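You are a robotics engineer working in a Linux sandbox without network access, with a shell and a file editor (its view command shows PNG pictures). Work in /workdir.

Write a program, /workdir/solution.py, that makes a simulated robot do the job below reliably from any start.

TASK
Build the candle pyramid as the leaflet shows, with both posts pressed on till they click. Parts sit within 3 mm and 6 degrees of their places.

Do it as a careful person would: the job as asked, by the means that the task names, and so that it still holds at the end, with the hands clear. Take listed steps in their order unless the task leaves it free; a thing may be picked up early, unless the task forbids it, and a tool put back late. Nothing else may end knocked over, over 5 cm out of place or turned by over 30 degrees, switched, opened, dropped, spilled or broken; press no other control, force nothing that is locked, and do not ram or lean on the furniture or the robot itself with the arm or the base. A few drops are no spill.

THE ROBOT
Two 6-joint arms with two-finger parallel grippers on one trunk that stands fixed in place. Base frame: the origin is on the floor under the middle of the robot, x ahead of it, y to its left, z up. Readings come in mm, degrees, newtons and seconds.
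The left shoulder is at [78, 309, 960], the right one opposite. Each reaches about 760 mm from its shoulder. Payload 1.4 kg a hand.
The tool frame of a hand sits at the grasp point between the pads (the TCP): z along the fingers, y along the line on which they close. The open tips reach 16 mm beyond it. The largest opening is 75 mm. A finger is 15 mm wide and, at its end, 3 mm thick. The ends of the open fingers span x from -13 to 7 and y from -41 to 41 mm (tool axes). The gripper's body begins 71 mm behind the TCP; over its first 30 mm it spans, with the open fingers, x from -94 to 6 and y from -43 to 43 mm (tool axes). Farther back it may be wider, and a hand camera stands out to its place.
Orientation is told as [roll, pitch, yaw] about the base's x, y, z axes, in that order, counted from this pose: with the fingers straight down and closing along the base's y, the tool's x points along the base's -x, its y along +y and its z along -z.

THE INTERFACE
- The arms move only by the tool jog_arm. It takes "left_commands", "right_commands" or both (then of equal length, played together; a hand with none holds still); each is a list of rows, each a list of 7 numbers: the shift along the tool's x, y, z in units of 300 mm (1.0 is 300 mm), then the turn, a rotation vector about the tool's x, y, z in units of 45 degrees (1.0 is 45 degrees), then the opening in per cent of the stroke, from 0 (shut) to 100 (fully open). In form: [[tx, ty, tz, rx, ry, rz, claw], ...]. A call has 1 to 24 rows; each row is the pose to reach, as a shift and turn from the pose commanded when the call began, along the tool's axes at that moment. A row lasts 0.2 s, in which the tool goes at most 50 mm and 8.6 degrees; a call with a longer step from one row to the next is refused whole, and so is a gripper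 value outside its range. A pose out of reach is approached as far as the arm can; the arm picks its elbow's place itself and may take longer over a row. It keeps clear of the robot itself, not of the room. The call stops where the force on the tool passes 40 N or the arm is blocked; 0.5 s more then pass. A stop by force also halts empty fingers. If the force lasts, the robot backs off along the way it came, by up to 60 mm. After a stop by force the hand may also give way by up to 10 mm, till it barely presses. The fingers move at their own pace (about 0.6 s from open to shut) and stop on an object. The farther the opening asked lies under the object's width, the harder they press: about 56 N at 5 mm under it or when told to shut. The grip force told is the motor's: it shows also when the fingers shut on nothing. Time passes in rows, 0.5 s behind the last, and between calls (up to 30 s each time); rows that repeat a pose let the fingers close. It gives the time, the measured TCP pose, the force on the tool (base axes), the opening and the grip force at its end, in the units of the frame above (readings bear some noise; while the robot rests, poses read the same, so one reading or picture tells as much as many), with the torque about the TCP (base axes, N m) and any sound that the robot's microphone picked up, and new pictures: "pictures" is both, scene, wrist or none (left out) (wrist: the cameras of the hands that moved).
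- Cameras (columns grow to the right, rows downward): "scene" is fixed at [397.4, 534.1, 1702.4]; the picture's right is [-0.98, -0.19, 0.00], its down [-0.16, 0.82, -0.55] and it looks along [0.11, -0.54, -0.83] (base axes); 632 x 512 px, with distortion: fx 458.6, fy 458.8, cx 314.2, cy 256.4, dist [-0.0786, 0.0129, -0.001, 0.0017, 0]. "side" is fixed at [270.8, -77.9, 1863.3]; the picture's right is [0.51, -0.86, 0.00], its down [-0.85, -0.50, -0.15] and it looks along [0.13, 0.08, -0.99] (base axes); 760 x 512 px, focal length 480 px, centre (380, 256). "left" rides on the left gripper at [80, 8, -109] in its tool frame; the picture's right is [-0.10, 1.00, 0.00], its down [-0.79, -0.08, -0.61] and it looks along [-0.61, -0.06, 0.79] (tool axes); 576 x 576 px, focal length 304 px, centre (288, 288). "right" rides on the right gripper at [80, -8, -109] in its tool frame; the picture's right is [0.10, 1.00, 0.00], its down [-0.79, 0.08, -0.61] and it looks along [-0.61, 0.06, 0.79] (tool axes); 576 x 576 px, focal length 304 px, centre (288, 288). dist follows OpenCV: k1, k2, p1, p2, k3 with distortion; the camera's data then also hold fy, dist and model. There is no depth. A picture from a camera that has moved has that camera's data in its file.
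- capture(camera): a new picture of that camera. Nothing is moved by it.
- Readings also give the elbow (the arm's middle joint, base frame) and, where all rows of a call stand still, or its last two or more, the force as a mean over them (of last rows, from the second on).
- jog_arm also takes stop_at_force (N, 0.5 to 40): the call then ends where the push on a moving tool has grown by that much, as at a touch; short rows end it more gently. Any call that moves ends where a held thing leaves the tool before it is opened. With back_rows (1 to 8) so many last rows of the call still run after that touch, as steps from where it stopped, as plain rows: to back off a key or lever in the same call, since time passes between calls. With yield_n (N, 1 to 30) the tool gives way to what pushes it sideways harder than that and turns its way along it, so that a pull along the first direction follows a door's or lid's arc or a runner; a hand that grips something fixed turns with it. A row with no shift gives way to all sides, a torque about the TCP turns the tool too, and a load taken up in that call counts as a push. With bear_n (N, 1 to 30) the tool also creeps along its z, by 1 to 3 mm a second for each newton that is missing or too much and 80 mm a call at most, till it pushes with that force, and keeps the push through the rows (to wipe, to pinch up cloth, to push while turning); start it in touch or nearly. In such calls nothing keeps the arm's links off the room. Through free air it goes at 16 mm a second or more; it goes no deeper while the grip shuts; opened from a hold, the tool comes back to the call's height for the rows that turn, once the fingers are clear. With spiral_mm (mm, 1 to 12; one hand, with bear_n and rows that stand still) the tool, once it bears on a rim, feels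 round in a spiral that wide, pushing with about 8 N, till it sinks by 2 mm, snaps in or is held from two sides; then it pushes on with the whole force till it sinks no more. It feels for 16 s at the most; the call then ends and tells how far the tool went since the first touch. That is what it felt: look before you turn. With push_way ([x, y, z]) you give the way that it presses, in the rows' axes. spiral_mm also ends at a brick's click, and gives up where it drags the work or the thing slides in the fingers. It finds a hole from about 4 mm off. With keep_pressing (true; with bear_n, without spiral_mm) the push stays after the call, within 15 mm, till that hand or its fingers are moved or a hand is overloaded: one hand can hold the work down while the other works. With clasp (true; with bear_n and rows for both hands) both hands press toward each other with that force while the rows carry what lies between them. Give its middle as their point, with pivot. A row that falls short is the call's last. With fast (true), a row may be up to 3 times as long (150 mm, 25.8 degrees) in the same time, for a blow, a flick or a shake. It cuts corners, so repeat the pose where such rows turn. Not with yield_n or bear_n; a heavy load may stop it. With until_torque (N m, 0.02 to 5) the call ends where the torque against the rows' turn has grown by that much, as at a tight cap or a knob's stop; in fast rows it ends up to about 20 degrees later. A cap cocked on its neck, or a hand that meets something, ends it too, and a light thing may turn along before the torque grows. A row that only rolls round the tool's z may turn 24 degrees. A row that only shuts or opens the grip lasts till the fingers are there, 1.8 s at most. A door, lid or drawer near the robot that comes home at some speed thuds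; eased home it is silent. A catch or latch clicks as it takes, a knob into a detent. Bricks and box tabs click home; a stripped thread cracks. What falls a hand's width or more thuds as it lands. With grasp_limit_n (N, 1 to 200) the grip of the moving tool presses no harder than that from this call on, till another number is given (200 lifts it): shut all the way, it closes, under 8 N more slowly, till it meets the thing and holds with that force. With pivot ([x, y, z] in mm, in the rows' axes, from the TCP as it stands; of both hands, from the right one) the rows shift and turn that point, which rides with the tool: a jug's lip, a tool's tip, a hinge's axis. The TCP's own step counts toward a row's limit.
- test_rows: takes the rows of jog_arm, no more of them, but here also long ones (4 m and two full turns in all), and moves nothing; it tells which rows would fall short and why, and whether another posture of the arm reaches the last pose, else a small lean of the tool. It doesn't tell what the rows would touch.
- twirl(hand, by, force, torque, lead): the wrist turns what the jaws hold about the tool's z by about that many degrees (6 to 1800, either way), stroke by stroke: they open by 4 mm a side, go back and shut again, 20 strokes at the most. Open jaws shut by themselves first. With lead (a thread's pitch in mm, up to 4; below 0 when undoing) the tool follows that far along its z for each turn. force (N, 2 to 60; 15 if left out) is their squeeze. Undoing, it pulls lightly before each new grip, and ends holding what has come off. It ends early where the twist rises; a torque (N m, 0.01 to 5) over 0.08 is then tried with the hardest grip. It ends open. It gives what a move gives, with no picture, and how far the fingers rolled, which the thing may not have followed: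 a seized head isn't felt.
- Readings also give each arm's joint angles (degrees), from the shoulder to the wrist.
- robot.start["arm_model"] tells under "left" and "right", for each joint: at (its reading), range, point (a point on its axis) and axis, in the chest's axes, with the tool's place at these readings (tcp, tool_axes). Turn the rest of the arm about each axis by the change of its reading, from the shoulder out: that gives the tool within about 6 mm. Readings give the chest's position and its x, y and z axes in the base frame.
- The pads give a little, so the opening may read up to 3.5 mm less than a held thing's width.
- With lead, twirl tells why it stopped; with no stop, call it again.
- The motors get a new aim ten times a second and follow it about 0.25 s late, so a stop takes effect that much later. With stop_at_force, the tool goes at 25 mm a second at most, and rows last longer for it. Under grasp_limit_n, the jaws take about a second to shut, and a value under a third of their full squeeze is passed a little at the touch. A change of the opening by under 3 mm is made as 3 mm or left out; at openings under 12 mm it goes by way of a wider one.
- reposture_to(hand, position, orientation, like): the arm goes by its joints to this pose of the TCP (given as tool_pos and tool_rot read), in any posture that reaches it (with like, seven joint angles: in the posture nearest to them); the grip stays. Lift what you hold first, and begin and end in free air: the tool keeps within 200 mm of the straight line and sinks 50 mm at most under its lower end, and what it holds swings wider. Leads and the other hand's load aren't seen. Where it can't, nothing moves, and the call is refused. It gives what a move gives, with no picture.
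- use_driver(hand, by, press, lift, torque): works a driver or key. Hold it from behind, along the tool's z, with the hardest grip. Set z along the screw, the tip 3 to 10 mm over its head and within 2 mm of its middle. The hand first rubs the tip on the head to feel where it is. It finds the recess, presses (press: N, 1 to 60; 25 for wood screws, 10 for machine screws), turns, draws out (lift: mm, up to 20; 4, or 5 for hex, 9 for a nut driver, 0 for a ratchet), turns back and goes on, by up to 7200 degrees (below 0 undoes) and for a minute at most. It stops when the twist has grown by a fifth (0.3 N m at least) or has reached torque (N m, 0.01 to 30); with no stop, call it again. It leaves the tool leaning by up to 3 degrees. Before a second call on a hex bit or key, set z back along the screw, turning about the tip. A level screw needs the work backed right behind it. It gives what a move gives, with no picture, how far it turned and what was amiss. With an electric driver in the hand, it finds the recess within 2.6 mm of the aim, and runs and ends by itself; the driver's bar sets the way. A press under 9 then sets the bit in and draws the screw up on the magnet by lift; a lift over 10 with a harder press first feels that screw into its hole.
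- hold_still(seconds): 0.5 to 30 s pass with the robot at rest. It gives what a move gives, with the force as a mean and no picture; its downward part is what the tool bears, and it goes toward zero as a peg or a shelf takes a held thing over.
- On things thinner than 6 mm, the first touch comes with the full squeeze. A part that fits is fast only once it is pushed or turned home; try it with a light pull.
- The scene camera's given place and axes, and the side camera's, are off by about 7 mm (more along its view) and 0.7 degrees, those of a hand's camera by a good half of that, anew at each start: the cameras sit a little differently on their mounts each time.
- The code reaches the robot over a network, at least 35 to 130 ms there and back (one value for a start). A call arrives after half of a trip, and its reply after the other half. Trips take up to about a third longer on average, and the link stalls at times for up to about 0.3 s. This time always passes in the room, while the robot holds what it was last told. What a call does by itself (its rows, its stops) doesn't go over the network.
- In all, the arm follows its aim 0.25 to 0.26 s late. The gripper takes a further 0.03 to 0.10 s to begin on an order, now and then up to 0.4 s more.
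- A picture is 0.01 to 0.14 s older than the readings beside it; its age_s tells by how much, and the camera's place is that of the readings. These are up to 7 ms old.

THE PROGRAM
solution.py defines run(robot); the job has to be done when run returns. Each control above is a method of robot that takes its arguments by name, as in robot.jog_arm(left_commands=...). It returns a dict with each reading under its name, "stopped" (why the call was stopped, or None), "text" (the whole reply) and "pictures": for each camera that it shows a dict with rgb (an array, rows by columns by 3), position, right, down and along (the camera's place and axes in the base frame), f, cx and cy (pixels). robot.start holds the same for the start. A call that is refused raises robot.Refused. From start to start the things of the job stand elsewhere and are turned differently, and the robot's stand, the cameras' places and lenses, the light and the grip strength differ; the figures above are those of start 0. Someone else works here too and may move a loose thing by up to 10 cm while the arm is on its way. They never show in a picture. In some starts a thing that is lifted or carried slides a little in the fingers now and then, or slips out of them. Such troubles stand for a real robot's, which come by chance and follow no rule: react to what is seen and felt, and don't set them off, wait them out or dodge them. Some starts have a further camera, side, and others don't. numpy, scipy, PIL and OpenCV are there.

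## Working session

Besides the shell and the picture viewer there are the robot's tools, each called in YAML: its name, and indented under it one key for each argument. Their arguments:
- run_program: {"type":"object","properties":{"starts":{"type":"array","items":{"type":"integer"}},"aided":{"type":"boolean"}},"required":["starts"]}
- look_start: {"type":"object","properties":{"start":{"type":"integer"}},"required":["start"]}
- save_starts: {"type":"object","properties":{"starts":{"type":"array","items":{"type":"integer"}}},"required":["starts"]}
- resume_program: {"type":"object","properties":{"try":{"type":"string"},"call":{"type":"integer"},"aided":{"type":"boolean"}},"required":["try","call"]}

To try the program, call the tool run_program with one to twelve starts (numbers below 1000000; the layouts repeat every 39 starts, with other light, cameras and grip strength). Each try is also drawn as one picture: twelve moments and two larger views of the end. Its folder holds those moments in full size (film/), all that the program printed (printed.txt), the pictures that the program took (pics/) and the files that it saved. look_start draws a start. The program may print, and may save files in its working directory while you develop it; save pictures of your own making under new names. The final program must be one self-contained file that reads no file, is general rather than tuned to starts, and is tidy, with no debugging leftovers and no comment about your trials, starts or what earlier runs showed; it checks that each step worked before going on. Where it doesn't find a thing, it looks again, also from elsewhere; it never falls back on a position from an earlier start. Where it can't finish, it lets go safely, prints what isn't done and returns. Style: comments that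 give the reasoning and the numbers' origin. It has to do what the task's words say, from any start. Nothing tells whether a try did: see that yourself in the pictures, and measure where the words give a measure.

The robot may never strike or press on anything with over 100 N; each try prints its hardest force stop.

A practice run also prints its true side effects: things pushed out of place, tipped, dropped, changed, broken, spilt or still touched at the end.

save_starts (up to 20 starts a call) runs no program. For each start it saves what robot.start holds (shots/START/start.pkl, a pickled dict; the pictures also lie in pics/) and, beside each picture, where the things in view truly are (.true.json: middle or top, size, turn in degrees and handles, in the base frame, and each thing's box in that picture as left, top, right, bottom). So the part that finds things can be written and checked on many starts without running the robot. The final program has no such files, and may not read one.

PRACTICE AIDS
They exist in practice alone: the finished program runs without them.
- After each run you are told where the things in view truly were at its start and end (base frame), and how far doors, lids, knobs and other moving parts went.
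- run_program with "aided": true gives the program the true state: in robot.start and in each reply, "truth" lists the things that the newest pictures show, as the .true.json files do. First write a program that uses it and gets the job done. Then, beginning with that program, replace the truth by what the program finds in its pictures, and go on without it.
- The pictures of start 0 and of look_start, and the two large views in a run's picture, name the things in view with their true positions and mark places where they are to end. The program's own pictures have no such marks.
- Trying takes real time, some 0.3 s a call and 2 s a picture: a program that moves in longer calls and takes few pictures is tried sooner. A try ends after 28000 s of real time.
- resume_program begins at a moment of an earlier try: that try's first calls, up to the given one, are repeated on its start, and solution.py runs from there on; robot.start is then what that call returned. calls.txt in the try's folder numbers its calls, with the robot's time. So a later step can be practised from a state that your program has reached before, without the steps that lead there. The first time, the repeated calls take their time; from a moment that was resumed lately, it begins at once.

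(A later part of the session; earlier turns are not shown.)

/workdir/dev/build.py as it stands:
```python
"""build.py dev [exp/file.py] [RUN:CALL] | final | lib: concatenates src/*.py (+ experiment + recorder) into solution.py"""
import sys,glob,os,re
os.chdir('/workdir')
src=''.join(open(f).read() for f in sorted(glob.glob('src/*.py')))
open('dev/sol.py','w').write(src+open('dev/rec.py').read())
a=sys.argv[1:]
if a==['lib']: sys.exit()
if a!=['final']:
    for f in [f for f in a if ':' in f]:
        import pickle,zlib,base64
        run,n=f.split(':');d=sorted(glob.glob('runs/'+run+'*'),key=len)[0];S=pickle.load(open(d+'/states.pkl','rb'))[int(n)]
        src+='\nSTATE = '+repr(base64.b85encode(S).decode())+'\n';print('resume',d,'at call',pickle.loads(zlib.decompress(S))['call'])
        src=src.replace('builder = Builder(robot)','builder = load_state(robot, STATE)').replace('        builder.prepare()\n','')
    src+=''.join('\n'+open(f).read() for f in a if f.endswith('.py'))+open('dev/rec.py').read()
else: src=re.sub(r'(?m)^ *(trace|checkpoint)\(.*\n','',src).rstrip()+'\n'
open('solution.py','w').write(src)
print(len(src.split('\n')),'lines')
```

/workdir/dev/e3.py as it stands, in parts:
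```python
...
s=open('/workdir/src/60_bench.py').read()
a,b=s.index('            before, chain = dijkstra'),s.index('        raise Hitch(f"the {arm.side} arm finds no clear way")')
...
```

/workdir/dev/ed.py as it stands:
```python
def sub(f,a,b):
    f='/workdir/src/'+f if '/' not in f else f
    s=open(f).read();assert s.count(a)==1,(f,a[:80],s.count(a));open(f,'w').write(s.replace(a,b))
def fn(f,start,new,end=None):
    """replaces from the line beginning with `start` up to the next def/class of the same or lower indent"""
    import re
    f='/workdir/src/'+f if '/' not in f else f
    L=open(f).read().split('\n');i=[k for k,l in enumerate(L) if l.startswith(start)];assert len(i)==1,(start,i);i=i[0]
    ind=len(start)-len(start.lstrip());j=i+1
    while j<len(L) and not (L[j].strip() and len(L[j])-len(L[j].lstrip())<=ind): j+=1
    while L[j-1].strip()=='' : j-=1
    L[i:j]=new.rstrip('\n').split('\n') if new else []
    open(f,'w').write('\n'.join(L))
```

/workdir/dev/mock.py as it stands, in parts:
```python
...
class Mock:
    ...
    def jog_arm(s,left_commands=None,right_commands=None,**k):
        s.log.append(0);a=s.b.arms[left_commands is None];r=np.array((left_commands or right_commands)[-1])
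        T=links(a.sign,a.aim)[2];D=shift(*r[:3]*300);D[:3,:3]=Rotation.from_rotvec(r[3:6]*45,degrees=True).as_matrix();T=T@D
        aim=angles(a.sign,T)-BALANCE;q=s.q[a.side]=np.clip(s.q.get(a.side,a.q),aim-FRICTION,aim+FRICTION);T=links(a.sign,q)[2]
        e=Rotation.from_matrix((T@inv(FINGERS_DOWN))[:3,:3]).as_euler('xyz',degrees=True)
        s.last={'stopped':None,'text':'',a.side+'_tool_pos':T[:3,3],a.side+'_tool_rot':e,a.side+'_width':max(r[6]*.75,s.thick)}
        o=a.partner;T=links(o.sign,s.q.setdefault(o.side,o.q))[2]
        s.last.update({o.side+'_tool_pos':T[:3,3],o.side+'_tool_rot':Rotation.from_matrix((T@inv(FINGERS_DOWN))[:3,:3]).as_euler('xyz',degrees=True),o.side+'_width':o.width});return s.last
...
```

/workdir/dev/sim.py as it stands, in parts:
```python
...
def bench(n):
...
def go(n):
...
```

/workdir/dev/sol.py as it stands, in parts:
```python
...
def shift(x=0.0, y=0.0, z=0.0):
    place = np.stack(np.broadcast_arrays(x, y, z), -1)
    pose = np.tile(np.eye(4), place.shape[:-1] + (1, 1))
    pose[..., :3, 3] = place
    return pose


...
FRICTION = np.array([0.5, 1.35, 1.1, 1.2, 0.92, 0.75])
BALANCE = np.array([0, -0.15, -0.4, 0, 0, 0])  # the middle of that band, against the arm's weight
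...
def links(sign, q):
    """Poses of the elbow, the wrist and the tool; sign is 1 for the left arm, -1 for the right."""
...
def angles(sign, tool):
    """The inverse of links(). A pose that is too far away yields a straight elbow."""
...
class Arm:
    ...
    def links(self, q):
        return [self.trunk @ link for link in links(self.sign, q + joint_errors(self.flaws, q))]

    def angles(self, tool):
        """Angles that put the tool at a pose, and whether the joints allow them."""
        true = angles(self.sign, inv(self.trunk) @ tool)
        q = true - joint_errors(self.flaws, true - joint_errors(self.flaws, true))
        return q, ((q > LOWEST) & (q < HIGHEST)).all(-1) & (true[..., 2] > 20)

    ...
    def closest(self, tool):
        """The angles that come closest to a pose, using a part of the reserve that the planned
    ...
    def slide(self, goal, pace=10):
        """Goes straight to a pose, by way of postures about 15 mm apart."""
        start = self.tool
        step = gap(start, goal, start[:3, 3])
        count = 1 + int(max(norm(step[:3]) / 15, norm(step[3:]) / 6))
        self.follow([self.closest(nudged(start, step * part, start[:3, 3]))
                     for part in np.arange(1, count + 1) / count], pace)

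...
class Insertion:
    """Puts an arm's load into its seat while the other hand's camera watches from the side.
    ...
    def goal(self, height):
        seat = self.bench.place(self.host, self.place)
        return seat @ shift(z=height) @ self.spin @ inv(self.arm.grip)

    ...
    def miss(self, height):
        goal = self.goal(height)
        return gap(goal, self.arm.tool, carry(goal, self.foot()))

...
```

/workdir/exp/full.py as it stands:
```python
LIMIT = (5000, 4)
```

```bash
cd /workdir; cat src/80_job.py
```

```text
# --------------------------------------------------------------------------------------------
# Handling the parts
# --------------------------------------------------------------------------------------------

# The leaflet's steps: each part, what it sits on, where on that, and how deep it goes in.
STEPS = [(CUP, BASE, [(*ring, 22) for ring in RINGS], 8),
         (TURNTABLE, BASE, [(0, 0, 28)], 14),
         (SINGER, TURNTABLE, [(*peg, 6.6) for peg in SINGER_PEGS], 9),
         (CANDLE, CUP, [(0, 0, 13)], 14),
         (POST, BASE, [(*peg, 22) for peg in POST_PEGS], 14),
         (BAR, BASE, [(0, 0, 172.3)], 19.7),
         (SPINDLE, BASE, [(0, 0, 47.5)], 143),
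         (FAN, SPINDLE, [(0, 0, 165.5)], 15)]
HUB_DEPTH = 20  # the last part of the spindle's way, inside the turntable's hub
FLEX = 0.5  # mm per newton by which a pushing hand reads lower than it is
SQUEEZE = {CANDLE: 18, POST: 200}  # newtons; wax is soft, and a post is pressed on by friction
PRESSES = (8, 14, 20, 25, 30, 33, 33)  # newtons; the task tells of 5 to about 25 for a push fit


def agreement(things):
    """The last fit's score for several things together."""
    return sum(thing.score * thing.seen for thing in things) / (sum(t.seen for t in things) + 10)


def in_hand(arm, thing):
    """The mover for a held thing: it may slide along the pads and swing between them."""
    return [thing], arm.tool @ shift(z=8), (2.5, 0.5, 2.5, 1, 5, 1)


class Handler(Bench):
    """Takes things, keeps track of them and lets them go."""

    def locate(self, arm, thing, first):
        """Fits a loose thing to a new close picture. One picture tells the distance poorly, so a
        first look takes it from the ground, be that the table or a tray."""
        pictures, others, merits = [self.look(arm)], self.besides(thing), {}
        sight = pictures[0].pose[:3, 3] - thing.middle()
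        skin = carry(thing.pose, [(0, 0, 0), *thing.kind.skin])
        foot = np.r_[skin[skin[:, 2] < skin[:, 2].min() + 1.6, :2].mean(0), skin[:, 2].min()]
        for level in (TABLE, TRAY) if first and foot[2] < TRAY + 7 else [foot[2]]:
            way = sight * (level - foot[2]) / max(sight[2], 60)
            trial = Thing(thing.kind, shift(*way) @ thing.pose)
            if first:
                snap(pictures, trial, others, 6)
            tilt = 0.5 if lean(trial.pose) < 4 else 4
            fit(pictures, [trial], [resting(trial, 5 if first else 2, 0.7, tilt)], others)
            merits[trial] = trial.score - abs(way[2]) / 50 + 0.2 * (level == self.floor[cell(foot)])
        best = max(merits, key=merits.get)
        trace("  locate", best.middle() - thing.middle(), best.score, best.middle()[2])
        # The fingers hide much in a last look.
        if max(trial.score for trial in merits) < thing.kind.passing - (0.13 if first else 0.24):
            raise Hitch(f"the {thing.kind.name} is not where it was")
        thing.pose = best.pose

    def open_around(self, arm, thing, tool, width):
        """Opens the fingers wider than the least gap as long as the neighbours stay as far off."""
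        q = arm.angles(tool)[0][None]
        spares = [spare for spare in (GAP, 9, 13)
                  if self.clearance(arm, q, width + 2 * spare, thing)[0][0] > spare - 4]
        arm.set_width(width + 2 * max([GAP - 3, *spares]))

    def lift(self, arm, least):
        """Rises straight up, and farther than least while the hand or its load is hemmed in."""
        tools = raised(arm.tool, least + np.arange(0, 151, 30))
        q, allowed = arm.angles(tools)
        arm.slide(tools[np.where(allowed, np.minimum(self.free(arm, q), 5), -np.inf).argmax()])

    def take(self, arm, thing, hold):
        holds = HOLDS[thing.kind]
        width, point = holds.widths[hold], holds.pads[hold]
        self.aimed = tool = efforts(self, arm, thing, thing.pose, only=[hold])[1][0]
        relative, rise = inv(thing.pose) @ tool, rise_over(thing, thing.pose, tool)
        self.open_around(arm, thing, tool, width)
        self.travel(arm, arm.angles(raised(tool, rise))[0])
        self.locate(arm, thing, first=True)
        arm.wind_up(thing.pose @ relative, 2, PLUMB)
        arm.descend(thing.pose @ relative, point, 2)
        self.locate(arm, thing, first=False)
        for _ in range(3):
            arm.descend(thing.pose @ relative, point)
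            trace("  at", gap(arm.tool, thing.pose @ relative, carry(arm.tool, point)))
            if norm(carry(arm.tool, point) - carry(thing.pose @ relative, point)) < 3:
                break
        opening = arm.width
        arm.squeeze(SQUEEZE.get(thing.kind, 35))
        trace("  width", arm.width, width)
        if not 0.8 * width - 3.5 < arm.width < width + 2:  # the pads give by up to 3.5 mm
            arm.set_width(opening)
            raise Hitch(f"the fingers missed the {thing.kind.name}")
        # The pads centre the thing and square it up.
        grip = inv(arm.tool) @ thing.pose
        middle = carry(grip @ relative, point)
        across = (0, 1, 0) - grip[1, 2] * grip[:3, 2]
        if thing.kind is BAR and not point[0]:
            across = grip[:3, 0] * np.sign(grip[1, 0])
        elif abs(grip[1, 2]) > 0.5:  # held by its ends
            across = (0, 1, 0)
        squaring = np.r_[0, -middle[1], 0, np.degrees(np.cross(across, (0, 1, 0)))]
        arm.load, arm.hold, arm.grip = thing, hold, nudged(grip, squaring, middle)
        self.lift(arm, rise)

    def release(self, arm):
        """Lets go and rises clear."""
        thing = arm.load
        with suppress(Hitch):
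            arm.relax()
        thing.pose, arm.load = arm.tool @ arm.grip, None
        self.open_around(arm, thing, arm.tool, HOLDS[thing.kind].widths[arm.hold])
        self.lift(arm, rise_over(thing, thing.pose, arm.tool))

    def follow_load(self, arm, pictures):
        """Fits a held thing anew. Unless it is plainly where it was, slides of up to 12 mm along
        the pads are tried, and then swings between them. A small change is the likelier one, the
        more so with one picture, which tells the distance poorly."""
        thing, pads = arm.load, arm.tool @ shift(z=8)
        start, merits = inv(pads) @ thing.pose, {}
        for swing, enough in zip((0, 0, -8, 8, -18, 18), (0.56, *[0.48] * 5)):
            trial = Thing(thing.kind, pads @ turn("y", swing) @ start)
            if merits:
                snap(pictures, trial, self.besides(thing), 16, plane=pads @ turn("x", 90))
            fit(pictures, [trial], [in_hand(arm, trial)], self.besides(thing), (4, 3, 2, 1.5, 1, 1))
            change = norm(gap(start, inv(pads) @ trial.pose, np.zeros(3)))
            merits[trial] = trial.score - change / (600 if len(pictures) > 1 else 150)
            if max(merits.values()) > enough:
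                break
        best = max(merits, key=merits.get)
        thing.pose, thing.score, arm.grip = best.pose, best.score, inv(arm.tool) @ best.pose
        trace("  load", thing.score, gap(start, inv(pads) @ thing.pose, np.zeros(3)), len(merits))

    def riders(self, host):
        """A thing and all that is built on it."""
        return [host] + [rider for thing in self.things if thing.host is host
                         for rider in self.riders(thing)]

    def move(self, host, pose):
        change = pose @ inv(host.pose)
        for thing in self.riders(host):
            thing.pose = change @ thing.pose

    def find_turn(self, pictures, host, most):
        """Tries all turns of a thing up to most degrees either way, favouring the last known."""
        start = host.pose

        def merit(yaw):
            self.move(host, start @ turn("z", yaw))
            return sum(snap(pictures, thing, self.things, 0) for thing in self.riders(host))
        yaws = np.arange(-most, most, 4 if host.kind is TURNTABLE else 1.5)
        merits = [merit(yaw) + 0.015 * (yaw == 0) for yaw in yaws]
        trace("  turn", yaws[np.argmax(merits)], max(merits) - np.median(merits))
        merit(yaws[np.argmax(merits)])

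    def track(self, pictures, host, arm=None):
        """Fits the pyramid, the part that is built on and what an arm holds to pictures from both
        hands. All ends up relative to the first camera, so the arms' own errors drop out."""
        def movers():
            return [(self.built(), self.base.pose, (3, 3, 2, 0.4, 0.4, 1.5))] + [
                ([each], each.pose, (2, 2, 2, 0.3, 0.3, 0.3)) for each in pictures[1:]]
        frame = [thing for thing in self.built() if thing.kind in (BASE, POST, BAR) or thing is host]
        starts = [(each, each.pose) for each in self.built() + pictures]
        shaded = host.kind is SPINDLE or not self.loose(FAN)  # the fan may hide all the rest
        for reach in (5, 12):
            fit(pictures, frame, movers(), self.things, (*range(reach, 3, -2), 3, 2))
            if agreement(frame) > 0.33 or shaded and sum(thing.seen for thing in frame) < 100:
                break
            for each, pose in starts:
                each.pose = pose
        else:
            raise Hitch("the pyramid is not where it was")
        if host.kind is TURNTABLE:  # it spins at a touch
            self.find_turn(pictures, host, 60)
        held = [arm.load] if arm else []
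        if arm:
            self.follow_load(arm, pictures)
        plays = [(self.riders(host), host.pose, (0.6, 0.6, 0.5, 0.7, 0.7, 4))]
        fit(pictures, frame + held, movers() + plays * (host is not self.base)
            + [in_hand(arm, thing) for thing in held], self.things, (3, 2, 1.5, 1, 1))
        trace("  track", agreement(frame), *[x for t in held for x in (t.score, gap(arm.tool @ arm.grip, t.pose, t.pose[:3, 3]))])
        if arm:
            arm.grip = inv(arm.tool) @ arm.load.pose

    def over(self, arm, pose, depth):
        """Carries the load to above a pose. Returns its spin about the pose's axis."""
        thing = arm.load
        (cost,), (self.aimed,) = efforts(self, arm, thing, pose, depth, [arm.hold])
        if not np.isfinite(cost):
            raise Hitch(f"the {thing.kind.name}'s place is blocked")
        spin = turn("z", bearing((inv(pose) @ self.aimed @ arm.grip)[:, 1]) - 90)
        if thing.kind is BAR:
            spin = turn("z", 180 * (spin[0, 0] < 0))
        self.travel(arm, arm.before(shift(z=depth + 4 + 8 * (thing.kind is SPINDLE)) @ self.aimed, 3.2))
        return spin

    def put_down(self, arm, pose):
        """Sets the load on the ground and finds how it has come to rest."""
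        thing = arm.load
        pose = pose @ self.over(arm, pose, 0)
        self.follow_load(arm, [self.look(arm)])
        point = carry(arm.grip, (0, 0, 0 if lean(pose) < 5 else thing.kind.height / 2))
        goal = shift(z=-2) @ pose @ inv(arm.grip)
        arm.wind_up(goal, 2, PLUMB)
        for stages in (2, 1):
            arm.descend(goal, point, stages)
        self.release(arm)
        self.locate(arm, thing, first=True)

    def place(self, host, place):
        """A seat's pose. It is upright and turned like the base, whatever its host's turn."""
        return shift(*carry(host.pose, place) - self.base.pose[:3, 3]) @ self.base.pose


class Insertion:
    """Puts an arm's load into its seat while the other hand's camera watches from the side.
    Heights are those of the load over its seat."""

    def __init__(self, bench, arm, host, place):
        self.bench, self.arm, self.watcher = bench, arm, arm.partner
        self.thing, self.host, self.place = arm.load, host, place
        self.steering = TURNING if self.thing.kind is BAR else STEERING
        self.spin, self.side_view = np.eye(4), None

    def goal(self, height):
        seat = self.bench.place(self.host, self.place)
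        return seat @ shift(z=height) @ self.spin @ inv(self.arm.grip)

    def foot(self):
        return self.arm.grip[:3, 3]

    def miss(self, height):
        goal = self.goal(height)
        return gap(goal, self.arm.tool, carry(goal, self.foot()))

    def pictures(self):
        """One from each hand. The watcher stands still, so what was learnt of its pose holds on."""
        own, side_view = self.bench.look(self.arm), self.bench.look(self.watcher)
        if self.side_view:
            side_view.pose = self.side_view.pose @ inv(self.side_view.reckoned()) @ side_view.pose
        self.side_view = side_view
        return [own, side_view]

    def look(self):
        self.bench.track(self.pictures(), self.host, self.arm)
        trace("  look", self.miss(0))
        if self.thing.score < 0.25:
            raise Hitch(f"the {self.thing.kind.name} is not to be seen in the hand")

    def approach(self, depth):
        bench, arm, seat = self.bench, self.arm, self.bench.place(self.host, self.place)
        self.spin = bench.over(arm, seat, depth)
        mouth = carry(seat, np.r_[circle(13, 8, depth + 2), circle(16, 8, depth + 20)])
        if self.thing.kind is FAN:  # only a level look gets under its vanes
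            self.thing.pose = seat @ shift(z=depth)
            mouth = carry(seat, np.r_[circle(9, 8, -12), circle(9, 8, 0)])
        bench.best_view(self.watcher, mouth, (220, 260, 310, 370), (arm.tool @ arm.mount)[:3, 3],
                        arm.angles(self.goal(0))[0])
        self.look()

    def enter(self, depth):
        """One try at the seat's mouth. Returns whether the foot has gone in."""
        # The spindle's foot swings far at a small turn of the wrist, so it is lined up higher.
        arm, long = self.arm, self.thing.kind is SPINDLE
        above, inside = (depth + 9, depth - 11) if long else (depth + 1, 0)
        arm.wind_up(self.goal(above), 3.2, self.steering)
        for stages in (3, 2):
            arm.descend(self.goal(above), self.foot(), stages, self.steering)
            self.look()
        for _ in range(3 if long else 1):
            arm.descend(self.goal(above), self.foot(), 1, self.steering)
            trace("  mouth", self.miss(depth))
            if norm(self.miss(0)[:2]) < 2.5:
                break
        if self.miss(depth)[2] > 4:
            arm.descend(self.goal(depth), self.foot(), 1, self.steering)
            trace("  mouth", self.miss(depth))
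        # The wrist rests while the foot enters, so that a chamfer can steer it.
        arm.descend(self.goal(depth - 6), self.foot(), 1, SHOULDER)
        trace("  sunk", self.miss(depth))
        for newtons in (0, 2, 4, 6):
            if self.miss(inside)[2] + FLEX * newtons < 1.5 or norm(self.miss(0)[:2]) > 5:
                break
            arm.descend(self.goal(inside - 2), self.foot(), 1, self.steering, newtons)
            trace("  again", self.miss(depth))
        arm.relax()
        trace("  relaxed", self.miss(depth))
        if not self.entered(depth):  # the part may have turned in the fingers on its way in
            self.look()
        return self.entered(depth)

    def entered(self, depth):
        return self.miss(depth)[2] < -4 and norm(self.miss(0)[:2]) < 5

    def thread(self):
        """Lowers the spindle through the bush. Returns whether its foot has gone into the hub."""
        for height in (HUB_DEPTH + 25, HUB_DEPTH + 12, 0):
            self.arm.slide(self.goal(height))
            self.look()
        return self.miss(0)[2] < HUB_DEPTH - 8

    def press(self):
        """Pushes a post down, harder each time. Returns whether it has clicked."""
        for newtons in PRESSES:
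            if "snap" not in self.arm.sounds:
                self.arm.press(self.foot(), newtons)
                trace("  press", newtons, self.miss(0), self.arm.sounds, self.arm.strain(self.foot(), newtons))
        return "snap" in self.arm.sounds

    def centre(self):
        """The plays of bar, spindle and fan add up to 3 mm if they all lie the same way. Bringing
        the fan a little beyond the axis sets them against each other."""
        offset = self.bench.place(self.host, self.place)[:2, 3] - self.bench.base.pose[:2, 3]
        self.arm.descend(shift(*-1.4 * offset) @ self.goal(self.miss(0)[2]), self.foot())
        trace("  centre", offset, self.miss(0))

    def run(self, depth):
        kind, self.arm.sounds = self.thing.kind, ""
        self.approach(depth)
        for _ in range(6):
            if self.enter(depth):
                break
            self.bench.lift(self.arm, 15)
            self.look()
        else:
            raise Hitch(f"the {kind.name} does not go in")
        if kind is SPINDLE and not any(self.thread() for _ in range(4)):
            raise Hitch("the spindle does not find the turntable's hub")
        if kind is POST and not self.press():
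            raise Hitch("the post does not click")
        if kind is FAN:
            self.centre()
```

```bash
cd /workdir; cat src/90_run.py src/20_arm.py
```

```text
# --------------------------------------------------------------------------------------------
# The job
# --------------------------------------------------------------------------------------------

PATIENCE = 14  # moves and setbacks in a row without a further part built in


class Builder(Handler):
    def vacancies(self):
        """The seats still to fill, in the leaflet's order, and within a step the far ones first."""
        for kind, host_kind, places, depth in STEPS:
            filled = [(thing.host, thing.seat) for thing in self.things if thing.kind is kind]
            seats = [(host, place) for host in self.built() if host.kind is host_kind
                     for place in places if (host, place) not in filled]
            for seat in sorted(seats, key=lambda seat: -self.place(*seat)[0, 3]):
                yield kind, *seat, depth

    def sits(self, pictures, thing):
        """Whether pictures show a part in its seat; None if they show too little of it."""
        seat = self.place(thing.host, thing.seat)
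        trials = [Thing(thing.kind, pose) for pose in (
            thing.pose, seat @ turn("z", bearing((inv(seat) @ thing.pose)[:, 0])))]
        for trial in trials:
            fit(pictures, [trial], [([trial], trial.pose, (3, 3, 3, 5, 5, 5))], self.besides(thing))
        best = max(trials, key=lambda trial: trial.score)
        offset = inv(seat) @ best.pose
        trace("  sits", thing.kind.name, offset[:3, 3], lean(offset), best.score, best.seen)
        if best.seen < 60 and thing.kind is not POST:
            return None
        # The seats leave about a mm of play, so a part as low as this can only be in its seat.
        # A post has clicked, and pulling at it would lift the whole pyramid.
        if thing.kind is POST or (best.score > 0.25 and lean(offset) < 7
                                  and norm(offset[:3, 3] / (4.5, 4.5, 3)) < 1):
            thing.pose = seat @ turn("z", bearing(offset[:, 0]) if thing.kind is TURNTABLE else 0)
            return True
        thing.pose = best.pose
        return False

    def verify(self, pictures, thing):
        """Makes sure that a part sits, with close looks if the pictures at hand leave a doubt."""
        if not self.sits(pictures, thing):
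            for arm in self.arms:
                self.park(arm)
            pictures = self.inspect(thing.middle())
            self.track(pictures, thing.host)
            if self.sits(pictures, thing) is False:
                for rider in self.riders(thing):
                    rider.host = rider.seat = None
                raise Hitch(f"the {thing.kind.name} is not in its seat")

    def review(self):
        """Checks the whole pyramid from both sides."""
        pictures = []
        for arm in self.arms:
            self.park(arm.partner)
            self.best_view(arm, carry(self.base.pose, circle(60, 12, 70)), (280, 330, 380),
                           pictures[0].pose[:3, 3] if pictures else None)
            pictures.append(self.look(arm))
        self.track(pictures, max(self.built(), key=lambda thing: thing.kind is TURNTABLE))
        for thing in self.built()[1:]:
            if self.sits(pictures, thing) is False:
                self.verify([], thing)

    def advance(self, kind, host, place, depth):
        """Makes the next move toward filling a seat."""
        self.handled = None
        if not self.loose(kind):
            raise Hitch(f"a {kind.name} is missing")
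        self.handled, arm, hold, stop = plan(self, self.loose(kind), self.place(host, place), depth)
        trace(" ", arm.side, "tilt", lean(HOLDS[kind].tools[hold] @ FINGERS_DOWN), "stop" * (stop is not None))
        thing = self.handled
        self.park(arm.partner)
        if not arm.load:
            self.take(arm, thing, hold)
        if stop is not None:
            self.put_down(arm, stop)
            return
        insertion = Insertion(self, arm, host, place)
        insertion.run(depth)
        thing.host, thing.seat, self.handled = host, place, None
        self.release(arm)
        pictures = insertion.pictures()
        self.track(pictures, host)
        self.verify(pictures, thing)

    def withdraw(self):
        """Takes both hands up and away from whatever they may be touching."""
        for arm in self.arms:
            with suppress(Hitch):
                arm.relax()
            with suppress(Hitch):
                if arm.load and arm.load.kind is not BAR:
                    arm.hold = HOLDS[arm.load.kind].nearest(arm.grip, arm.width)
                elif not arm.load and not arm.claw:
                    arm.set_width(STROKE / 2)
                if self.free(arm, arm.q[None])[0] < MARGIN:
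                    self.lift(arm, 35)

    def find_base(self, pictures):
        """Finds the pyramid within 12 cm of its last place: first its round rim, then its turn."""
        pictures, start = nearest(pictures, self.base.middle(), []), self.base.pose
        trials = [Thing(BASE, shift(x, y) @ start) for x, y in product(range(-120, 121, 24), repeat=2)]
        for trial in sorted(trials, key=lambda trial: -snap(pictures, trial, [], 12))[:4] if pictures else []:
            self.move(self.base, trial.pose)
            self.find_turn(pictures, self.base, 45)
            with suppress(Hitch):
                return self.track(pictures, self.base)
        self.move(self.base, start)
        raise Hitch("the pyramid's base is not to be seen")

    def take_stock(self):
        """Looks over the table again, and searches for all that is no longer where it was."""
        self.unknown = TRAY + SPINDLE.height - 5
        pictures = self.tour()
        self.find_base(pictures)
        with suppress(Hitch):
            self.review()
        for thing in [thing for kind in PARTS for thing in self.loose(kind)]:
            if all(thing is not arm.load for arm in self.arms):
                trial, others = copy(thing), self.besides(thing)
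                refine(nearest(pictures, thing.middle(), others), trial, others)
                trace("  stock", thing.kind.name, trial.middle() - thing.middle(), trial.score, trial.seen)
                if thing is self.handled or trial.score < 0.28 and trial.seen > 40:
                    self.things.remove(thing)
                    self.vacated.insert(0, np.r_[thing.middle()[:2], TRAY + 10])
        self.find_parts(pictures, 1)
        # What is still missing may be where it was after all, or lie among the parts built in.
        for place in [*self.vacated[:4], *carry(self.base.pose, circle(80, 4, 30))]:
            if any(map(self.missing, PARTS)):
                pictures += self.inspect(place)
                self.find_parts(pictures, 1)

    def prepare(self):
        for _ in range(3):
            try:
                return self.survey()
            except Hitch as hitch:
                print(f"Surveying again, as {hitch}.")
                trace("HITCH", hitch)
                self.withdraw()
        raise Hitch("the arms could not be calibrated")

    def build(self):
        best, idle = 0, 0
        while idle < PATIENCE:
            try:
                seat = next(self.vacancies(), None)
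                checkpoint(self, seat)
                if not seat:
                    return self.review()
                self.advance(*seat)
            except Hitch as hitch:
                print(f"Looking again, as {hitch}.")
                trace("HITCH", hitch)
                self.failed.append(self.aimed)
                self.withdraw()
                with suppress(Hitch):
                    self.take_stock()
                self.unknown = 0
            best, idle = max(best, len(self.built())), (idle + 1) * (len(self.built()) <= best)
        raise Hitch("one step failed again and again")

    def leave(self):
        """Puts down what a hand still holds, and takes both arms away."""
        self.withdraw()
        for arm in sorted(self.arms, key=lambda arm: bool(arm.load)):
            for tilt in arm.load.kind.rests if arm.load else []:
                with suppress(Hitch):
                    if arm.load:
                        self.put_down(arm, min(stops(self, arm.load, tilt, 12), key=lambda pose: efforts(
                            self, arm, arm.load, pose, 0, [arm.hold])[0][0]))
            with suppress(Hitch):
                self.park(arm)


def run(robot):
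    builder = Builder(robot)
    try:
        builder.prepare()
        builder.build()
        print("The candle pyramid is built.")
    except Hitch as hitch:
        done = [thing.kind for thing in builder.things if thing.host]
        print(f"Giving up, as {hitch}. Not built in:", ", ".join(
            f"{PARTS[kind] - done.count(kind)} x {kind.name}"
            for kind, *_ in STEPS if done.count(kind) < PARTS[kind]) or "nothing")
    builder.leave()
# --------------------------------------------------------------------------------------------
# The arms
# --------------------------------------------------------------------------------------------

# Link lengths and joint ranges are those of robot.start["arm_model"]; the ranges are cut by the
# few degrees that an aim has to lie ahead of a joint, and so that the elbow never locks straight.
WRIST_TO_TOOL = turn("y", 90) @ shift(44, 0, 166.3)
UPPER_ARM, FOREARM = 264.0, np.hypot(245, 60)
LOWEST = np.array([-140, -80, 30, -84, 7, -113])
HIGHEST = np.array([165, 110, 168, 84, 173, 113])
# Per joint, in degrees: how far the aim must lead before friction lets the link go, and how far
# the motor, whose angle is what is read, runs ahead of the link in the gears' play.
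FRICTION = np.array([0.5, 1.35, 1.1, 1.2, 0.92, 0.75])
BALANCE = np.array([0, -0.15, -0.4, 0, 0, 0])  # the middle of that band, against the arm's weight
PLAY = np.array([0.25, 0.08, 0.04, 0.06, 0.06, 0.08])
TRAIL = np.array([0.35, 0, 0.4, 1, 1, 0.85])  # rows by which the joints trail the shoulder
SAG = np.array([0.7, 0.35, 0.45])  # degrees that the lifting joints give with the arm stretched out
STIFFNESS = np.array([80, 80, 80, 10, 10, 10])  # N m per radian, from torque readings against lead
STROKE = 75.0
# One stage of a run-in, about 8.5 mm down, and the joints that steer it: shoulder and wrist.
RUN_IN = np.array([0, 1.1, 0, -0.8, 0.6, 0.4])
SHOULDER, PLUMB, STEERING, TURNING = np.array([[0, 1, 0, 0, 0, 0], [0, 1, 0, 1, 0, 0],
                                               [0, 1, 0, 1, 1, 0], [0, 1, 0, 1, 1, 1]])


class Hitch(Exception):
    """A step did not work as planned; the caller may look again and try anew."""


def links(sign, q):
    """Poses of the elbow, the wrist and the tool; sign is 1 for the left arm, -1 for the right."""
    q = np.moveaxis(np.asarray(q, float), -1, 0)
    elbow = (shift(60, 300 * sign, 960) @ turn("z", -sign * q[0]) @ shift(20) @ turn("y", q[1])
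             @ shift(z=UPPER_ARM) @ turn("y", q[2] - 90))
    wrist = elbow @ shift(245, 0, 60) @ turn("y", q[3])
    tool = wrist @ shift(74) @ turn("z", sign * (q[4] - 90)) @ turn("x", -sign * q[5])
    return elbow, wrist, tool @ WRIST_TO_TOOL


def angles(sign, tool):
    """The inverse of links(). A pose that is too far away yields a straight elbow."""
    flange = tool @ inv(WRIST_TO_TOOL)
    centre = flange[..., :3, 3] - [60, 300 * sign, 960]
    swing = bearing(centre)
    flange = turn("z", -swing) @ flange
    pitch = np.arctan2(-flange[..., 2, 0], flange[..., 0, 0])
    sweep = np.degrees(np.arcsin(np.clip(flange[..., 1, 0], -1, 1)))
    rest = turn("z", -sweep) @ turn("y", -np.degrees(pitch)) @ flange
    roll = np.degrees(np.arctan2(rest[..., 2, 1], rest[..., 1, 1]))
    out = np.hypot(centre[..., 0], centre[..., 1]) - 20 - 74 * np.cos(pitch)
    up = centre[..., 2] + 74 * np.sin(pitch)
    bend = np.arccos(np.clip(
        (out ** 2 + up ** 2 - UPPER_ARM ** 2 - FOREARM ** 2) / (2 * UPPER_ARM * FOREARM), -1, 1))
    shoulder = np.degrees(np.arctan2(out, up) - np.arctan2(FOREARM * np.sin(bend),
                                                           UPPER_ARM + FOREARM * np.cos(bend)))
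    elbow = np.degrees(bend + np.arctan2(60, 245))
    return np.stack([-sign * swing, shoulder, elbow, np.degrees(pitch) - shoulder - elbow + 90,
                     90 + sign * sweep, -sign * roll], -1)


def joint_errors(flaws, q):
    """How far the links truly stand from their readings: six zero errors, and a sag of the three
    lifting joints that grows with the reach of the weight they carry."""
    upper, fore, hand = np.moveaxis(np.radians(np.cumsum(q[..., 1:4], -1) - [0, 90, 90]), -1, 0)
    hand = np.cos(hand) * (74 + 70 * np.sin(np.radians(q[..., 4])))
    fore = 1.25 * (245 * np.cos(fore) + 60 * np.sin(fore)) + hand
    upper = 1.6 * UPPER_ARM * np.sin(upper) + fore
    errors = flaws[:6] + np.zeros_like(q)
    errors[..., 1:4] += flaws[6:9] * np.stack([upper / 800, fore / 400, hand / 150], -1)
    return errors


class Arm:
    """One arm. Poses are true ones, as far as the calibration knows; q holds the links' angles as
    the robot counts them, and aim the angles that the motors were last told."""

    def __init__(self, robot, side):
        self.robot, self.side, self.partner = robot, side, None
        self.sign = 1 if side == "left" else -1
        self.flaws, self.trunk = np.r_[np.zeros(6), SAG], np.eye(4)
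        self.grey = np.array([0.05, -0.12])  # the table's usual hue, till it has been measured
        self.claw, self.sounds = 100.0, ""
        self.load = self.hold = self.grip = None  # what is held, how, and its pose in the tool frame
        self.note(robot.start, stopped=True)
        self.astray = True  # whether the robot's own aim may differ from this one
        self.mount = self.given_mount = (inv(links(self.sign, self.aim)[2])
                                         @ camera_pose(robot.start["pictures"][side]))

    def note(self, reply, stopped=False):
        """Takes in the readings. After a stop, the aim is at or near the pose that is read."""
        roll, pitch, yaw = reply[self.side + "_tool_rot"]
        self.note_pose(shift(*reply[self.side + "_tool_pos"]) @ turn("z", yaw) @ turn("y", pitch)
                       @ turn("x", roll) @ FINGERS_DOWN, stopped)
        self.width = reply[self.side + "_width"]
        self.sounds += reply.get("heard", "")

    def note_pose(self, read, stopped=False):
        motors = angles(self.sign, read)
        if stopped:
            self.aim = motors
        self.q = motors - PLAY * np.tanh((self.aim - motors) / 0.4)

    @property
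    def tool(self):
        return self.links(self.q)[2]

    def links(self, q):
        return [self.trunk @ link for link in links(self.sign, q + joint_errors(self.flaws, q))]

    def angles(self, tool):
        """Angles that put the tool at a pose, and whether the joints allow them."""
        true = angles(self.sign, inv(self.trunk) @ tool)
        q = true - joint_errors(self.flaws, true - joint_errors(self.flaws, true))
        return q, ((q > LOWEST) & (q < HIGHEST)).all(-1) & (true[..., 2] > 20)

    def send(self, aims, **options):
        """Plays joint aims as rows, each counted from the aim at the start of its call."""
        for first in range(0, len(aims), 24):
            batch = np.array(aims[first:first + 24])
            steps = inv(links(self.sign, self.aim)[2]) @ links(self.sign, batch)[2]
            turns = Rotation.from_matrix(steps[:, :3, :3]).as_rotvec(degrees=True)
            rows = np.c_[steps[:, :3, 3] / 300, turns / 45, np.full(len(batch), self.claw)]
            try:
                reply = self.robot.jog_arm(**{self.side + "_commands": rows.tolist()}, **options)
            except self.robot.Refused as refusal:
                raise Hitch(f"the {self.side} arm refused a move: {refusal}") from refusal
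            self.aim = batch[-1]
            trouble = reply["stopped"] or ("out of reach" in reply["text"] and "out of reach")
            for arm in self, self.partner:  # a stop resets the aims of both
                arm.note(reply, bool(trouble))
                if trouble or arm.astray:
                    arm.restate()
            if self.load and self.width < 1:
                self.load, trouble = None, f"the {self.load.kind.name} has slipped out"
            if trouble:
                raise Hitch(f"the {self.side} arm stopped: {trouble}")

    def restate(self):
        """Tells the robot the aim outright, as rows alone would carry a difference on for good."""
        pose, self.astray = links(self.sign, self.aim)[2] @ inv(FINGERS_DOWN), True
        with suppress(self.robot.Refused):
            reply = self.robot.reposture_to(
                hand=self.side, position=pose[:3, 3].tolist(), like=np.insert(self.aim, 2, 0).tolist(),
                orientation=Rotation.from_matrix(pose[:3, :3]).as_euler("xyz", degrees=True).tolist())
            self.astray = bool(reply["stopped"])
            self.note(reply, self.astray)

    def rows_between(self, start, end, pace, ahead=0):
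        """Steps of at most pace mm; a degree counts as 5.5 mm, as in a row's limits. A long move
        starts and ends gently, so that the soft arm does not swing. Each joint is told its way so
        many rows ahead."""
        count = 1
        while True:
            parts = np.minimum((np.arange(1, count + 1)[:, None] + ahead) / count, 1)
            path = start + (end - start) * (parts if count < 5 else np.sin(parts * np.pi / 2) ** 2)
            tools = links(self.sign, np.r_[[start], path])[2]
            steps = inv(tools[:-1]) @ tools[1:]
            degrees = max(np.degrees(Rotation.from_matrix(steps[:, :3, :3]).magnitude()).max(),
                          abs(np.diff(np.r_[[start], path], axis=0)).max())
            longest = max(norm(steps[:, :3, 3], axis=1).max(), 5.5 * degrees)
            if longest <= pace:
                return list(path)
            count += 1

    def follow(self, path, pace, rest=0):
        """Moves the links through a list of angles, good to a few mm. Each joint's aim runs ahead
        by most of its friction, and the move first waits for the joints that have to turn back.
        In a fast move the joints that trail the others are also told their way earlier."""
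        aims, last, lead = [self.aim], self.q, self.aim - self.q
        for q in path:
            way = np.sign(q - last) * (abs(q - last) > 0.1)
            needed = 0.8 * way * FRICTION + BALANCE
            lead, before = np.where(way * (needed - lead) > 0, needed, lead), lead
            if len(aims) == 1 and abs(lead - before).max() > 0.6:
                aims += self.rows_between(self.aim, last + lead, 40)
                aims += aims[-1:] * (pace < 20)
            aims += self.rows_between(aims[-1], q + lead, pace, TRAIL * (pace >= 20))
            last = q
        self.send(aims[1:] + aims[-1:] * rest)

    def closest(self, tool):
        """The angles that come closest to a pose, using a part of the reserve that the planned
        limits leave. A degree counts as a mm, so the hand leans before it leaves its way."""
        q, bounds = self.angles(tool)[0], (LOWEST - 3, HIGHEST + 3)
        if (q == np.clip(q, *bounds)).all():
            return q
        best = least_squares(lambda q: gap(self.links(q)[2], tool, tool[:3, 3]),
                             np.clip(q, *bounds), bounds=bounds)
        if norm(best.fun) > 12:
            raise Hitch(f"the {self.side} arm cannot reach along a line")
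        return best.x

    def slide(self, goal, pace=10):
        """Goes straight to a pose, by way of postures about 15 mm apart."""
        start = self.tool
        step = gap(start, goal, start[:3, 3])
        count = 1 + int(max(norm(step[:3]) / 15, norm(step[3:]) / 6))
        self.follow([self.closest(nudged(start, step * part, start[:3, 3]))
                     for part in np.arange(1, count + 1) / count], pace)

    def relax(self):
        """Takes the strain off whatever the hand is holding."""
        self.send(self.rows_between(self.aim, self.q + BALANCE, 25))

    def rates(self, point):
        """Shift of a point (tool frame) and turn of the tool per degree of each joint."""
        tools = self.links(self.q + np.eye(7, 6, -1) / 100)[2]
        return np.transpose([gap(tools[0], t, carry(tools[0], point)) * 100 for t in tools[1:]])

    def before(self, goal, stages, steering=STEERING):
        """The posture from which so many stages of descend() lead to a pose."""
        return self.angles(goal)[0] - stages * RUN_IN * steering

    def wind_up(self, goal, stages, steering):
        self.slide(self.links(self.before(goal, stages, steering))[2], 12)

    def descend(self, goal, point, stages=1, steering=STEERING, newtons=0):
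        """Takes the next of the stages that bring a point (tool frame) to its place at a goal pose.

        A joint that turns back has to cross its friction band, whose width is known only to some
        mm at the tool, while one that goes on keeps its lead and follows within about 1 mm. So as
        few joints as possible steer, each in one direction, and the others are left at rest."""
        weights = np.array([1, 1, 1, 0, 0, 1.2 * steering[5]])  # a degree of yaw is 1.2 mm at a post
        rates = weights[:, None] * self.rates(point) * steering
        error = weights * gap(self.tool, goal, carry(self.tool, point))
        step = np.linalg.solve(rates.T @ rates + 0.06 * np.eye(6), rates.T @ error) / stages
        way = np.sign(step) * (abs(step) > 0.08)
        taut = way * (self.aim - self.q - BALANCE) / FRICTION
        lead = way * FRICTION * np.where((taut > 0.4) & (taut < 1.7), (1 + taut) / 2, 1) + BALANCE
        self.send(np.linspace(self.aim, self.q + step + lead + self.strain(point, newtons), 5)[1:])

    def strain(self, point, newtons):
        """The leads with which a point (tool frame) pushes straight down. The joints are springs of
        unlike stiffness: an aim straight below would fold the wrist and shove the work away."""
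        return np.degrees(np.degrees(-newtons * self.rates(point)[2] / 1000) / STIFFNESS)

    def press(self, point, newtons):
        """Pushes down for half a second. The robot ends a hard push as blocked, which does no harm."""
        rest = self.q + self.strain(point, 2)
        ramp = self.rows_between(rest, self.q + self.strain(point, newtons), 42)
        with suppress(Hitch):
            self.send([rest, *ramp, ramp[-1], ramp[-1], *ramp[-2::-1], rest])

    def set_width(self, width):
        self.claw = float(np.clip(width / STROKE * 100, 0, 100))
        self.send([self.aim])

    def squeeze(self, newtons):
        self.claw = 0.0
        self.send([self.aim] * 2, grasp_limit_n=newtons)


def camera_pose(picture):
    """The camera's pose: x to the picture's right, y down it, z along the view."""
    pose = shift(*picture["position"])
    pose[:3, :3] = Rotation.from_matrix(
        np.transpose([picture["right"], picture["down"], picture["along"]])).as_matrix()
    return pose
```

```bash
cd /workdir; python dev/build.py lib; cd dev; cat > s2.py <<'E'
from sim import *
for n in sys.argv[1:]:
    go(int(n)); T=sol.TRACE
    i=[k for k,l in enumerate(T) if 'HITCH' in l]
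    if i: print('\n'.join(T[max(0,i[0]-30):i[0]+3]))
E
python s2.py 28 & python s2.py 37 > /tmp/37.txt; wait; cat /tmp/37.txt
```

```text
28 OK [547.  59.] -6 |cup 1 2 0 1 |tur 0 |sin 2 1 2 |can 1 <locate candle seen 47> 1 <locate candle seen 46> <locate candle seen 48> 0 0 <locate candle seen 48> |pos 5(56)s30 1(36)s18 |bar 4(44) |spi 4(64) <the spindle is not in its seat> 2(52) |fan 1(40) <sits fan seen 0> calls 646 cpu 27
511   locate [0.0 0.0 0.0] 0.60 839.25
512   at [0.2 -1.6 -0.3 -0.4 0.0 -0.8]
513   width 13.60 13.60
519   load 0.60 [0.0 -0.0 0.0 -0.0 -0.0 -0.0] 1
519   track 0.59 0.60 [0.0 -0.0 0.0 -0.0 -0.0 -0.0]
519   look [-14.3 -3.4 184.5 1.6 -0.4 1.3]
523   load 0.60 [0.0 -0.0 0.0 -0.0 0.0 0.0] 1
523   track 0.59 0.60 [0.0 0.0 0.0 0.0 -0.0 -0.0]
523   look [-13.3 1.3 169.8 0.7 -0.1 1.6]
526   load 0.60 [0.0 0.0 -0.0 -0.0 -0.0 -0.0] 1
526   track 0.59 0.60 [0.0 -0.0 0.0 -0.0 0.0 -0.0]
526   look [-5.8 -1.0 161.2 0.2 -0.1 0.5]
527   mouth [-1.0 0.9 9.2 -0.2 -0.1 0.1]
528   mouth [0.2 -0.7 0.3 -0.8 0.5 -0.3]
529   sunk [0.1 -0.5 -5.3 -1.1 0.9 -0.3]
530   again [0.0 -0.7 -12.8 -1.5 1.5 -0.3]
531   relaxed [-0.0 -0.1 -13.8 -1.5 1.5 -0.2]
534   load 0.60 [-0.0 -0.0 0.0 -0.0 0.0 0.0] 1
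534   track 0.59 0.60 [0.0 -0.0 -0.0 -0.0 -0.0 -0.0]
534   look [-5.5 -2.9 20.5 -1.8 1.8 -0.1]
537   load 0.60 [0.0 0.0 -0.0 0.0 -0.0 -0.0] 1
537   track 0.59 0.60 [0.0 0.0 -0.0 -0.0 0.0 0.0]
537   look [-1.1 1.5 32.0 -0.2 -0.1 0.1]
540   load 0.60 [-0.0 -0.0 0.0 0.0 0.0 0.0] 1
540   track 0.59 0.60 [-0.0 -0.0 -0.0 0.0 -0.0 -0.0]
540   look [1.1 0.3 3.6 0.1 -0.3 0.1]
545   track 0.59
545   sits spindle [2.7 -2.2 2.0] 0.23 0.60 200
554   track 0.59
554   sits spindle [2.7 -2.2 2.0] 0.23 0.60 200
554 HITCH the spindle is not in its seat
556 == spindle
556 plan spindle [549.2 56.4 879.8] 0.23 2.49
37 OK [608.  18.] -3 |cup 3 3 1 2 |tur 1 |sin 4 4 1 |can 2 <locate candle seen 48> <locate candle seen 43> 2 <locate candle seen 49> <locate candle seen 43> 0 <locate candle seen 46> 1 <locate candle seen 44> <locate candle seen 49> |pos 6(60)s32 2(44)s23 |bar 5(52) |spi 4(68) <the spindle is not in its seat> 4(64) |fan 3(52) <sits fan seen 0> calls 643 cpu 22
509   locate [0.0 0.0 0.0] 0.60 839.25
510   at [0.1 -1.8 -0.3 -0.3 0.1 -0.9]
511   width 13.60 13.60
517   load 0.60 [0.0 -0.0 0.0 0.0 -0.0 -0.0] 1
517   track 0.59 0.60 [-0.0 0.0 0.0 -0.0 0.0 0.0]
517   look [-14.8 -2.0 186.3 1.3 -0.6 1.4]
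521   load 0.60 [-0.0 -0.0 0.0 0.0 -0.0 -0.0] 1
521   track 0.59 0.60 [-0.0 -0.0 -0.0 0.0 0.0 0.0]
521   look [-13.0 3.0 170.9 0.6 -0.2 1.6]
524   load 0.60 [0.0 -0.0 0.0 -0.0 -0.0 0.0] 1
524   track 0.59 0.60 [0.0 -0.0 0.0 0.0 -0.0 0.0]
524   look [-5.8 -0.3 161.8 0.1 -0.1 0.4]
525   mouth [-1.0 1.1 9.3 -0.2 -0.0 0.0]
526   mouth [0.2 -0.7 0.3 -0.7 0.6 -0.3]
527   sunk [0.1 -0.5 -5.3 -0.9 1.0 -0.4]
528   again [-0.0 -0.6 -12.8 -1.2 1.6 -0.3]
529   relaxed [-0.0 -0.1 -13.8 -1.2 1.7 -0.3]
532   load 0.60 [-0.0 -0.0 -0.0 -0.0 0.0 -0.0] 1
532   track 0.59 0.60 [0.0 -0.0 -0.0 0.0 -0.0 0.0]
532   look [-5.7 -2.0 19.1 -1.5 2.1 -0.2]
535   load 0.60 [-0.0 0.0 0.0 0.0 -0.0 0.0] 1
535   track 0.59 0.60 [-0.0 0.0 0.0 -0.0 0.0 0.0]
535   look [-1.0 1.8 32.0 -0.2 -0.1 0.1]
538   load 0.60 [0.0 0.0 -0.0 -0.0 -0.0 -0.0] 1
538   track 0.59 0.60 [0.0 -0.0 -0.0 -0.0 0.0 -0.0]
538   look [1.2 0.2 3.7 0.1 -0.4 0.0]
543   track 0.59
543   sits spindle [2.5 -2.7 2.2] 0.24 0.60 200
553   track 0.59
553   sits spindle [2.5 -2.7 2.2] 0.24 0.60 200
553 HITCH the spindle is not in its seat
555 == spindle
555 plan spindle [610.0 15.0 879.9] 0.24 3.97
```

```bash
cd /workdir/dev; cat > s3.py <<'E'
from sim import *
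th=Insertion.thread
def thread(s):
    a=s.arm
    for h in (45,32,0):
        print('q',a.q,'aim',a.aim,'want',a.angles(s.goal(h)));n=len(s.bench.robot.log)
        a.slide(s.goal(h));print(h,s.miss(0),'q',a.q,'aim',a.aim,len(s.bench.robot.log)-n,file=sys.stderr)
        print('want',a.angles(s.goal(h)),a.closest(s.goal(h)),file=sys.stderr)
    sys.exit()
Insertion.thread=thread
go(28)
E
python s3.py
```

```text
45 [-5.5 -2.9 20.5 -1.8  1.8 -0.1] q [36.9 32.3 84.4  1.7 91.   0.1] aim [36.5 30.8 85.2  0.5 90.5  0.2] 1
want (array([36.5, 29.8, 84.7,  1.4, 90.5,  0.2]), np.True_) [36.5 29.8 84.7  1.4 90.5  0.2]
32 [-1.1  1.5 32.  -0.2 -0.1  0.1] q [36.8 30.4 86.8 -1.2 90.7  0.1] aim [36.1 28.9 87.5 -2.5 89.7  0.3] 1
want (array([36.5, 30.4, 86.8, -1.2, 90.5,  0.2]), np.True_) [36.5 30.4 86.8 -1.2 90.5  0.2]
0 [ 1.1  0.3  3.6  0.1 -0.3  0.1] q [36.5 32.2 91.1 -7.7 90.5  0.1] aim [35.8 33.4 91.9 -8.9 89.5  0.4] 1
want (array([36.5, 32.5, 91.1, -7.7, 90.5,  0.2]), np.True_) [36.5 32.5 91.1 -7.7 90.5  0.2]
```

```bash
cd /workdir/dev; python - <<'E'
from ed import *
sub('./mock.py',"""a=s.b.arms[left_commands is None];r=np.array((left_commands or right_commands)[-1])
        T=links(a.sign,a.aim)[2];D=shift(*r[:3]*300);D[:3,:3]=Rotation.from_rotvec(r[3:6]*45,degrees=True).as_matrix();T=T@D
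        aim=angles(a.sign,T)-BALANCE;q=s.q[a.side]=np.clip(s.q.get(a.side,a.q),aim-FRICTION,aim+FRICTION);T=links(a.sign,q)[2]
""","""a=s.b.arms[left_commands is None];T0=links(a.sign,a.aim)[2]
        for r in np.array(left_commands or right_commands):
            D=shift(*r[:3]*300);D[:3,:3]=Rotation.from_rotvec(r[3:6]*45,degrees=True).as_matrix()
            aim=angles(a.sign,T0@D)-BALANCE;q=s.q[a.side]=np.clip(s.q.get(a.side,a.q),aim-FRICTION,aim+FRICTION)
        T=links(a.sign,q)[2]
""")
E
python sim.py 28 & python sim.py 37; wait; cd ..; python dev/build.py dev exp/full.py
```

```text
37 OK [608.  18.] -3 |cup 3 3 1 2 |tur 1 |sin 4 4 1 |can 2 <locate candle seen 48> <locate candle seen 43> 2 <locate candle seen 49> <locate candle seen 43> 0 <locate candle seen 46> 1 <locate candle seen 44> <locate candle seen 49> |pos 6(60)s32 2(44)s23 |bar 5(52) |spi 4(68) |fan 3(52) <sits fan seen 0> calls 589 cpu 23
28 OK [547.  59.] -6 |cup 1 2 0 1 |tur 0 |sin 2 1 2 |can 1 <locate candle seen 47> 1 <locate candle seen 46> <locate candle seen 48> 0 0 <locate candle seen 48> |pos 5(56)s30 1(36)s17 |bar 4(44) |spi 4(64) |fan 1(40) <sits fan seen 0> calls 592 cpu 26
1985 lines
```

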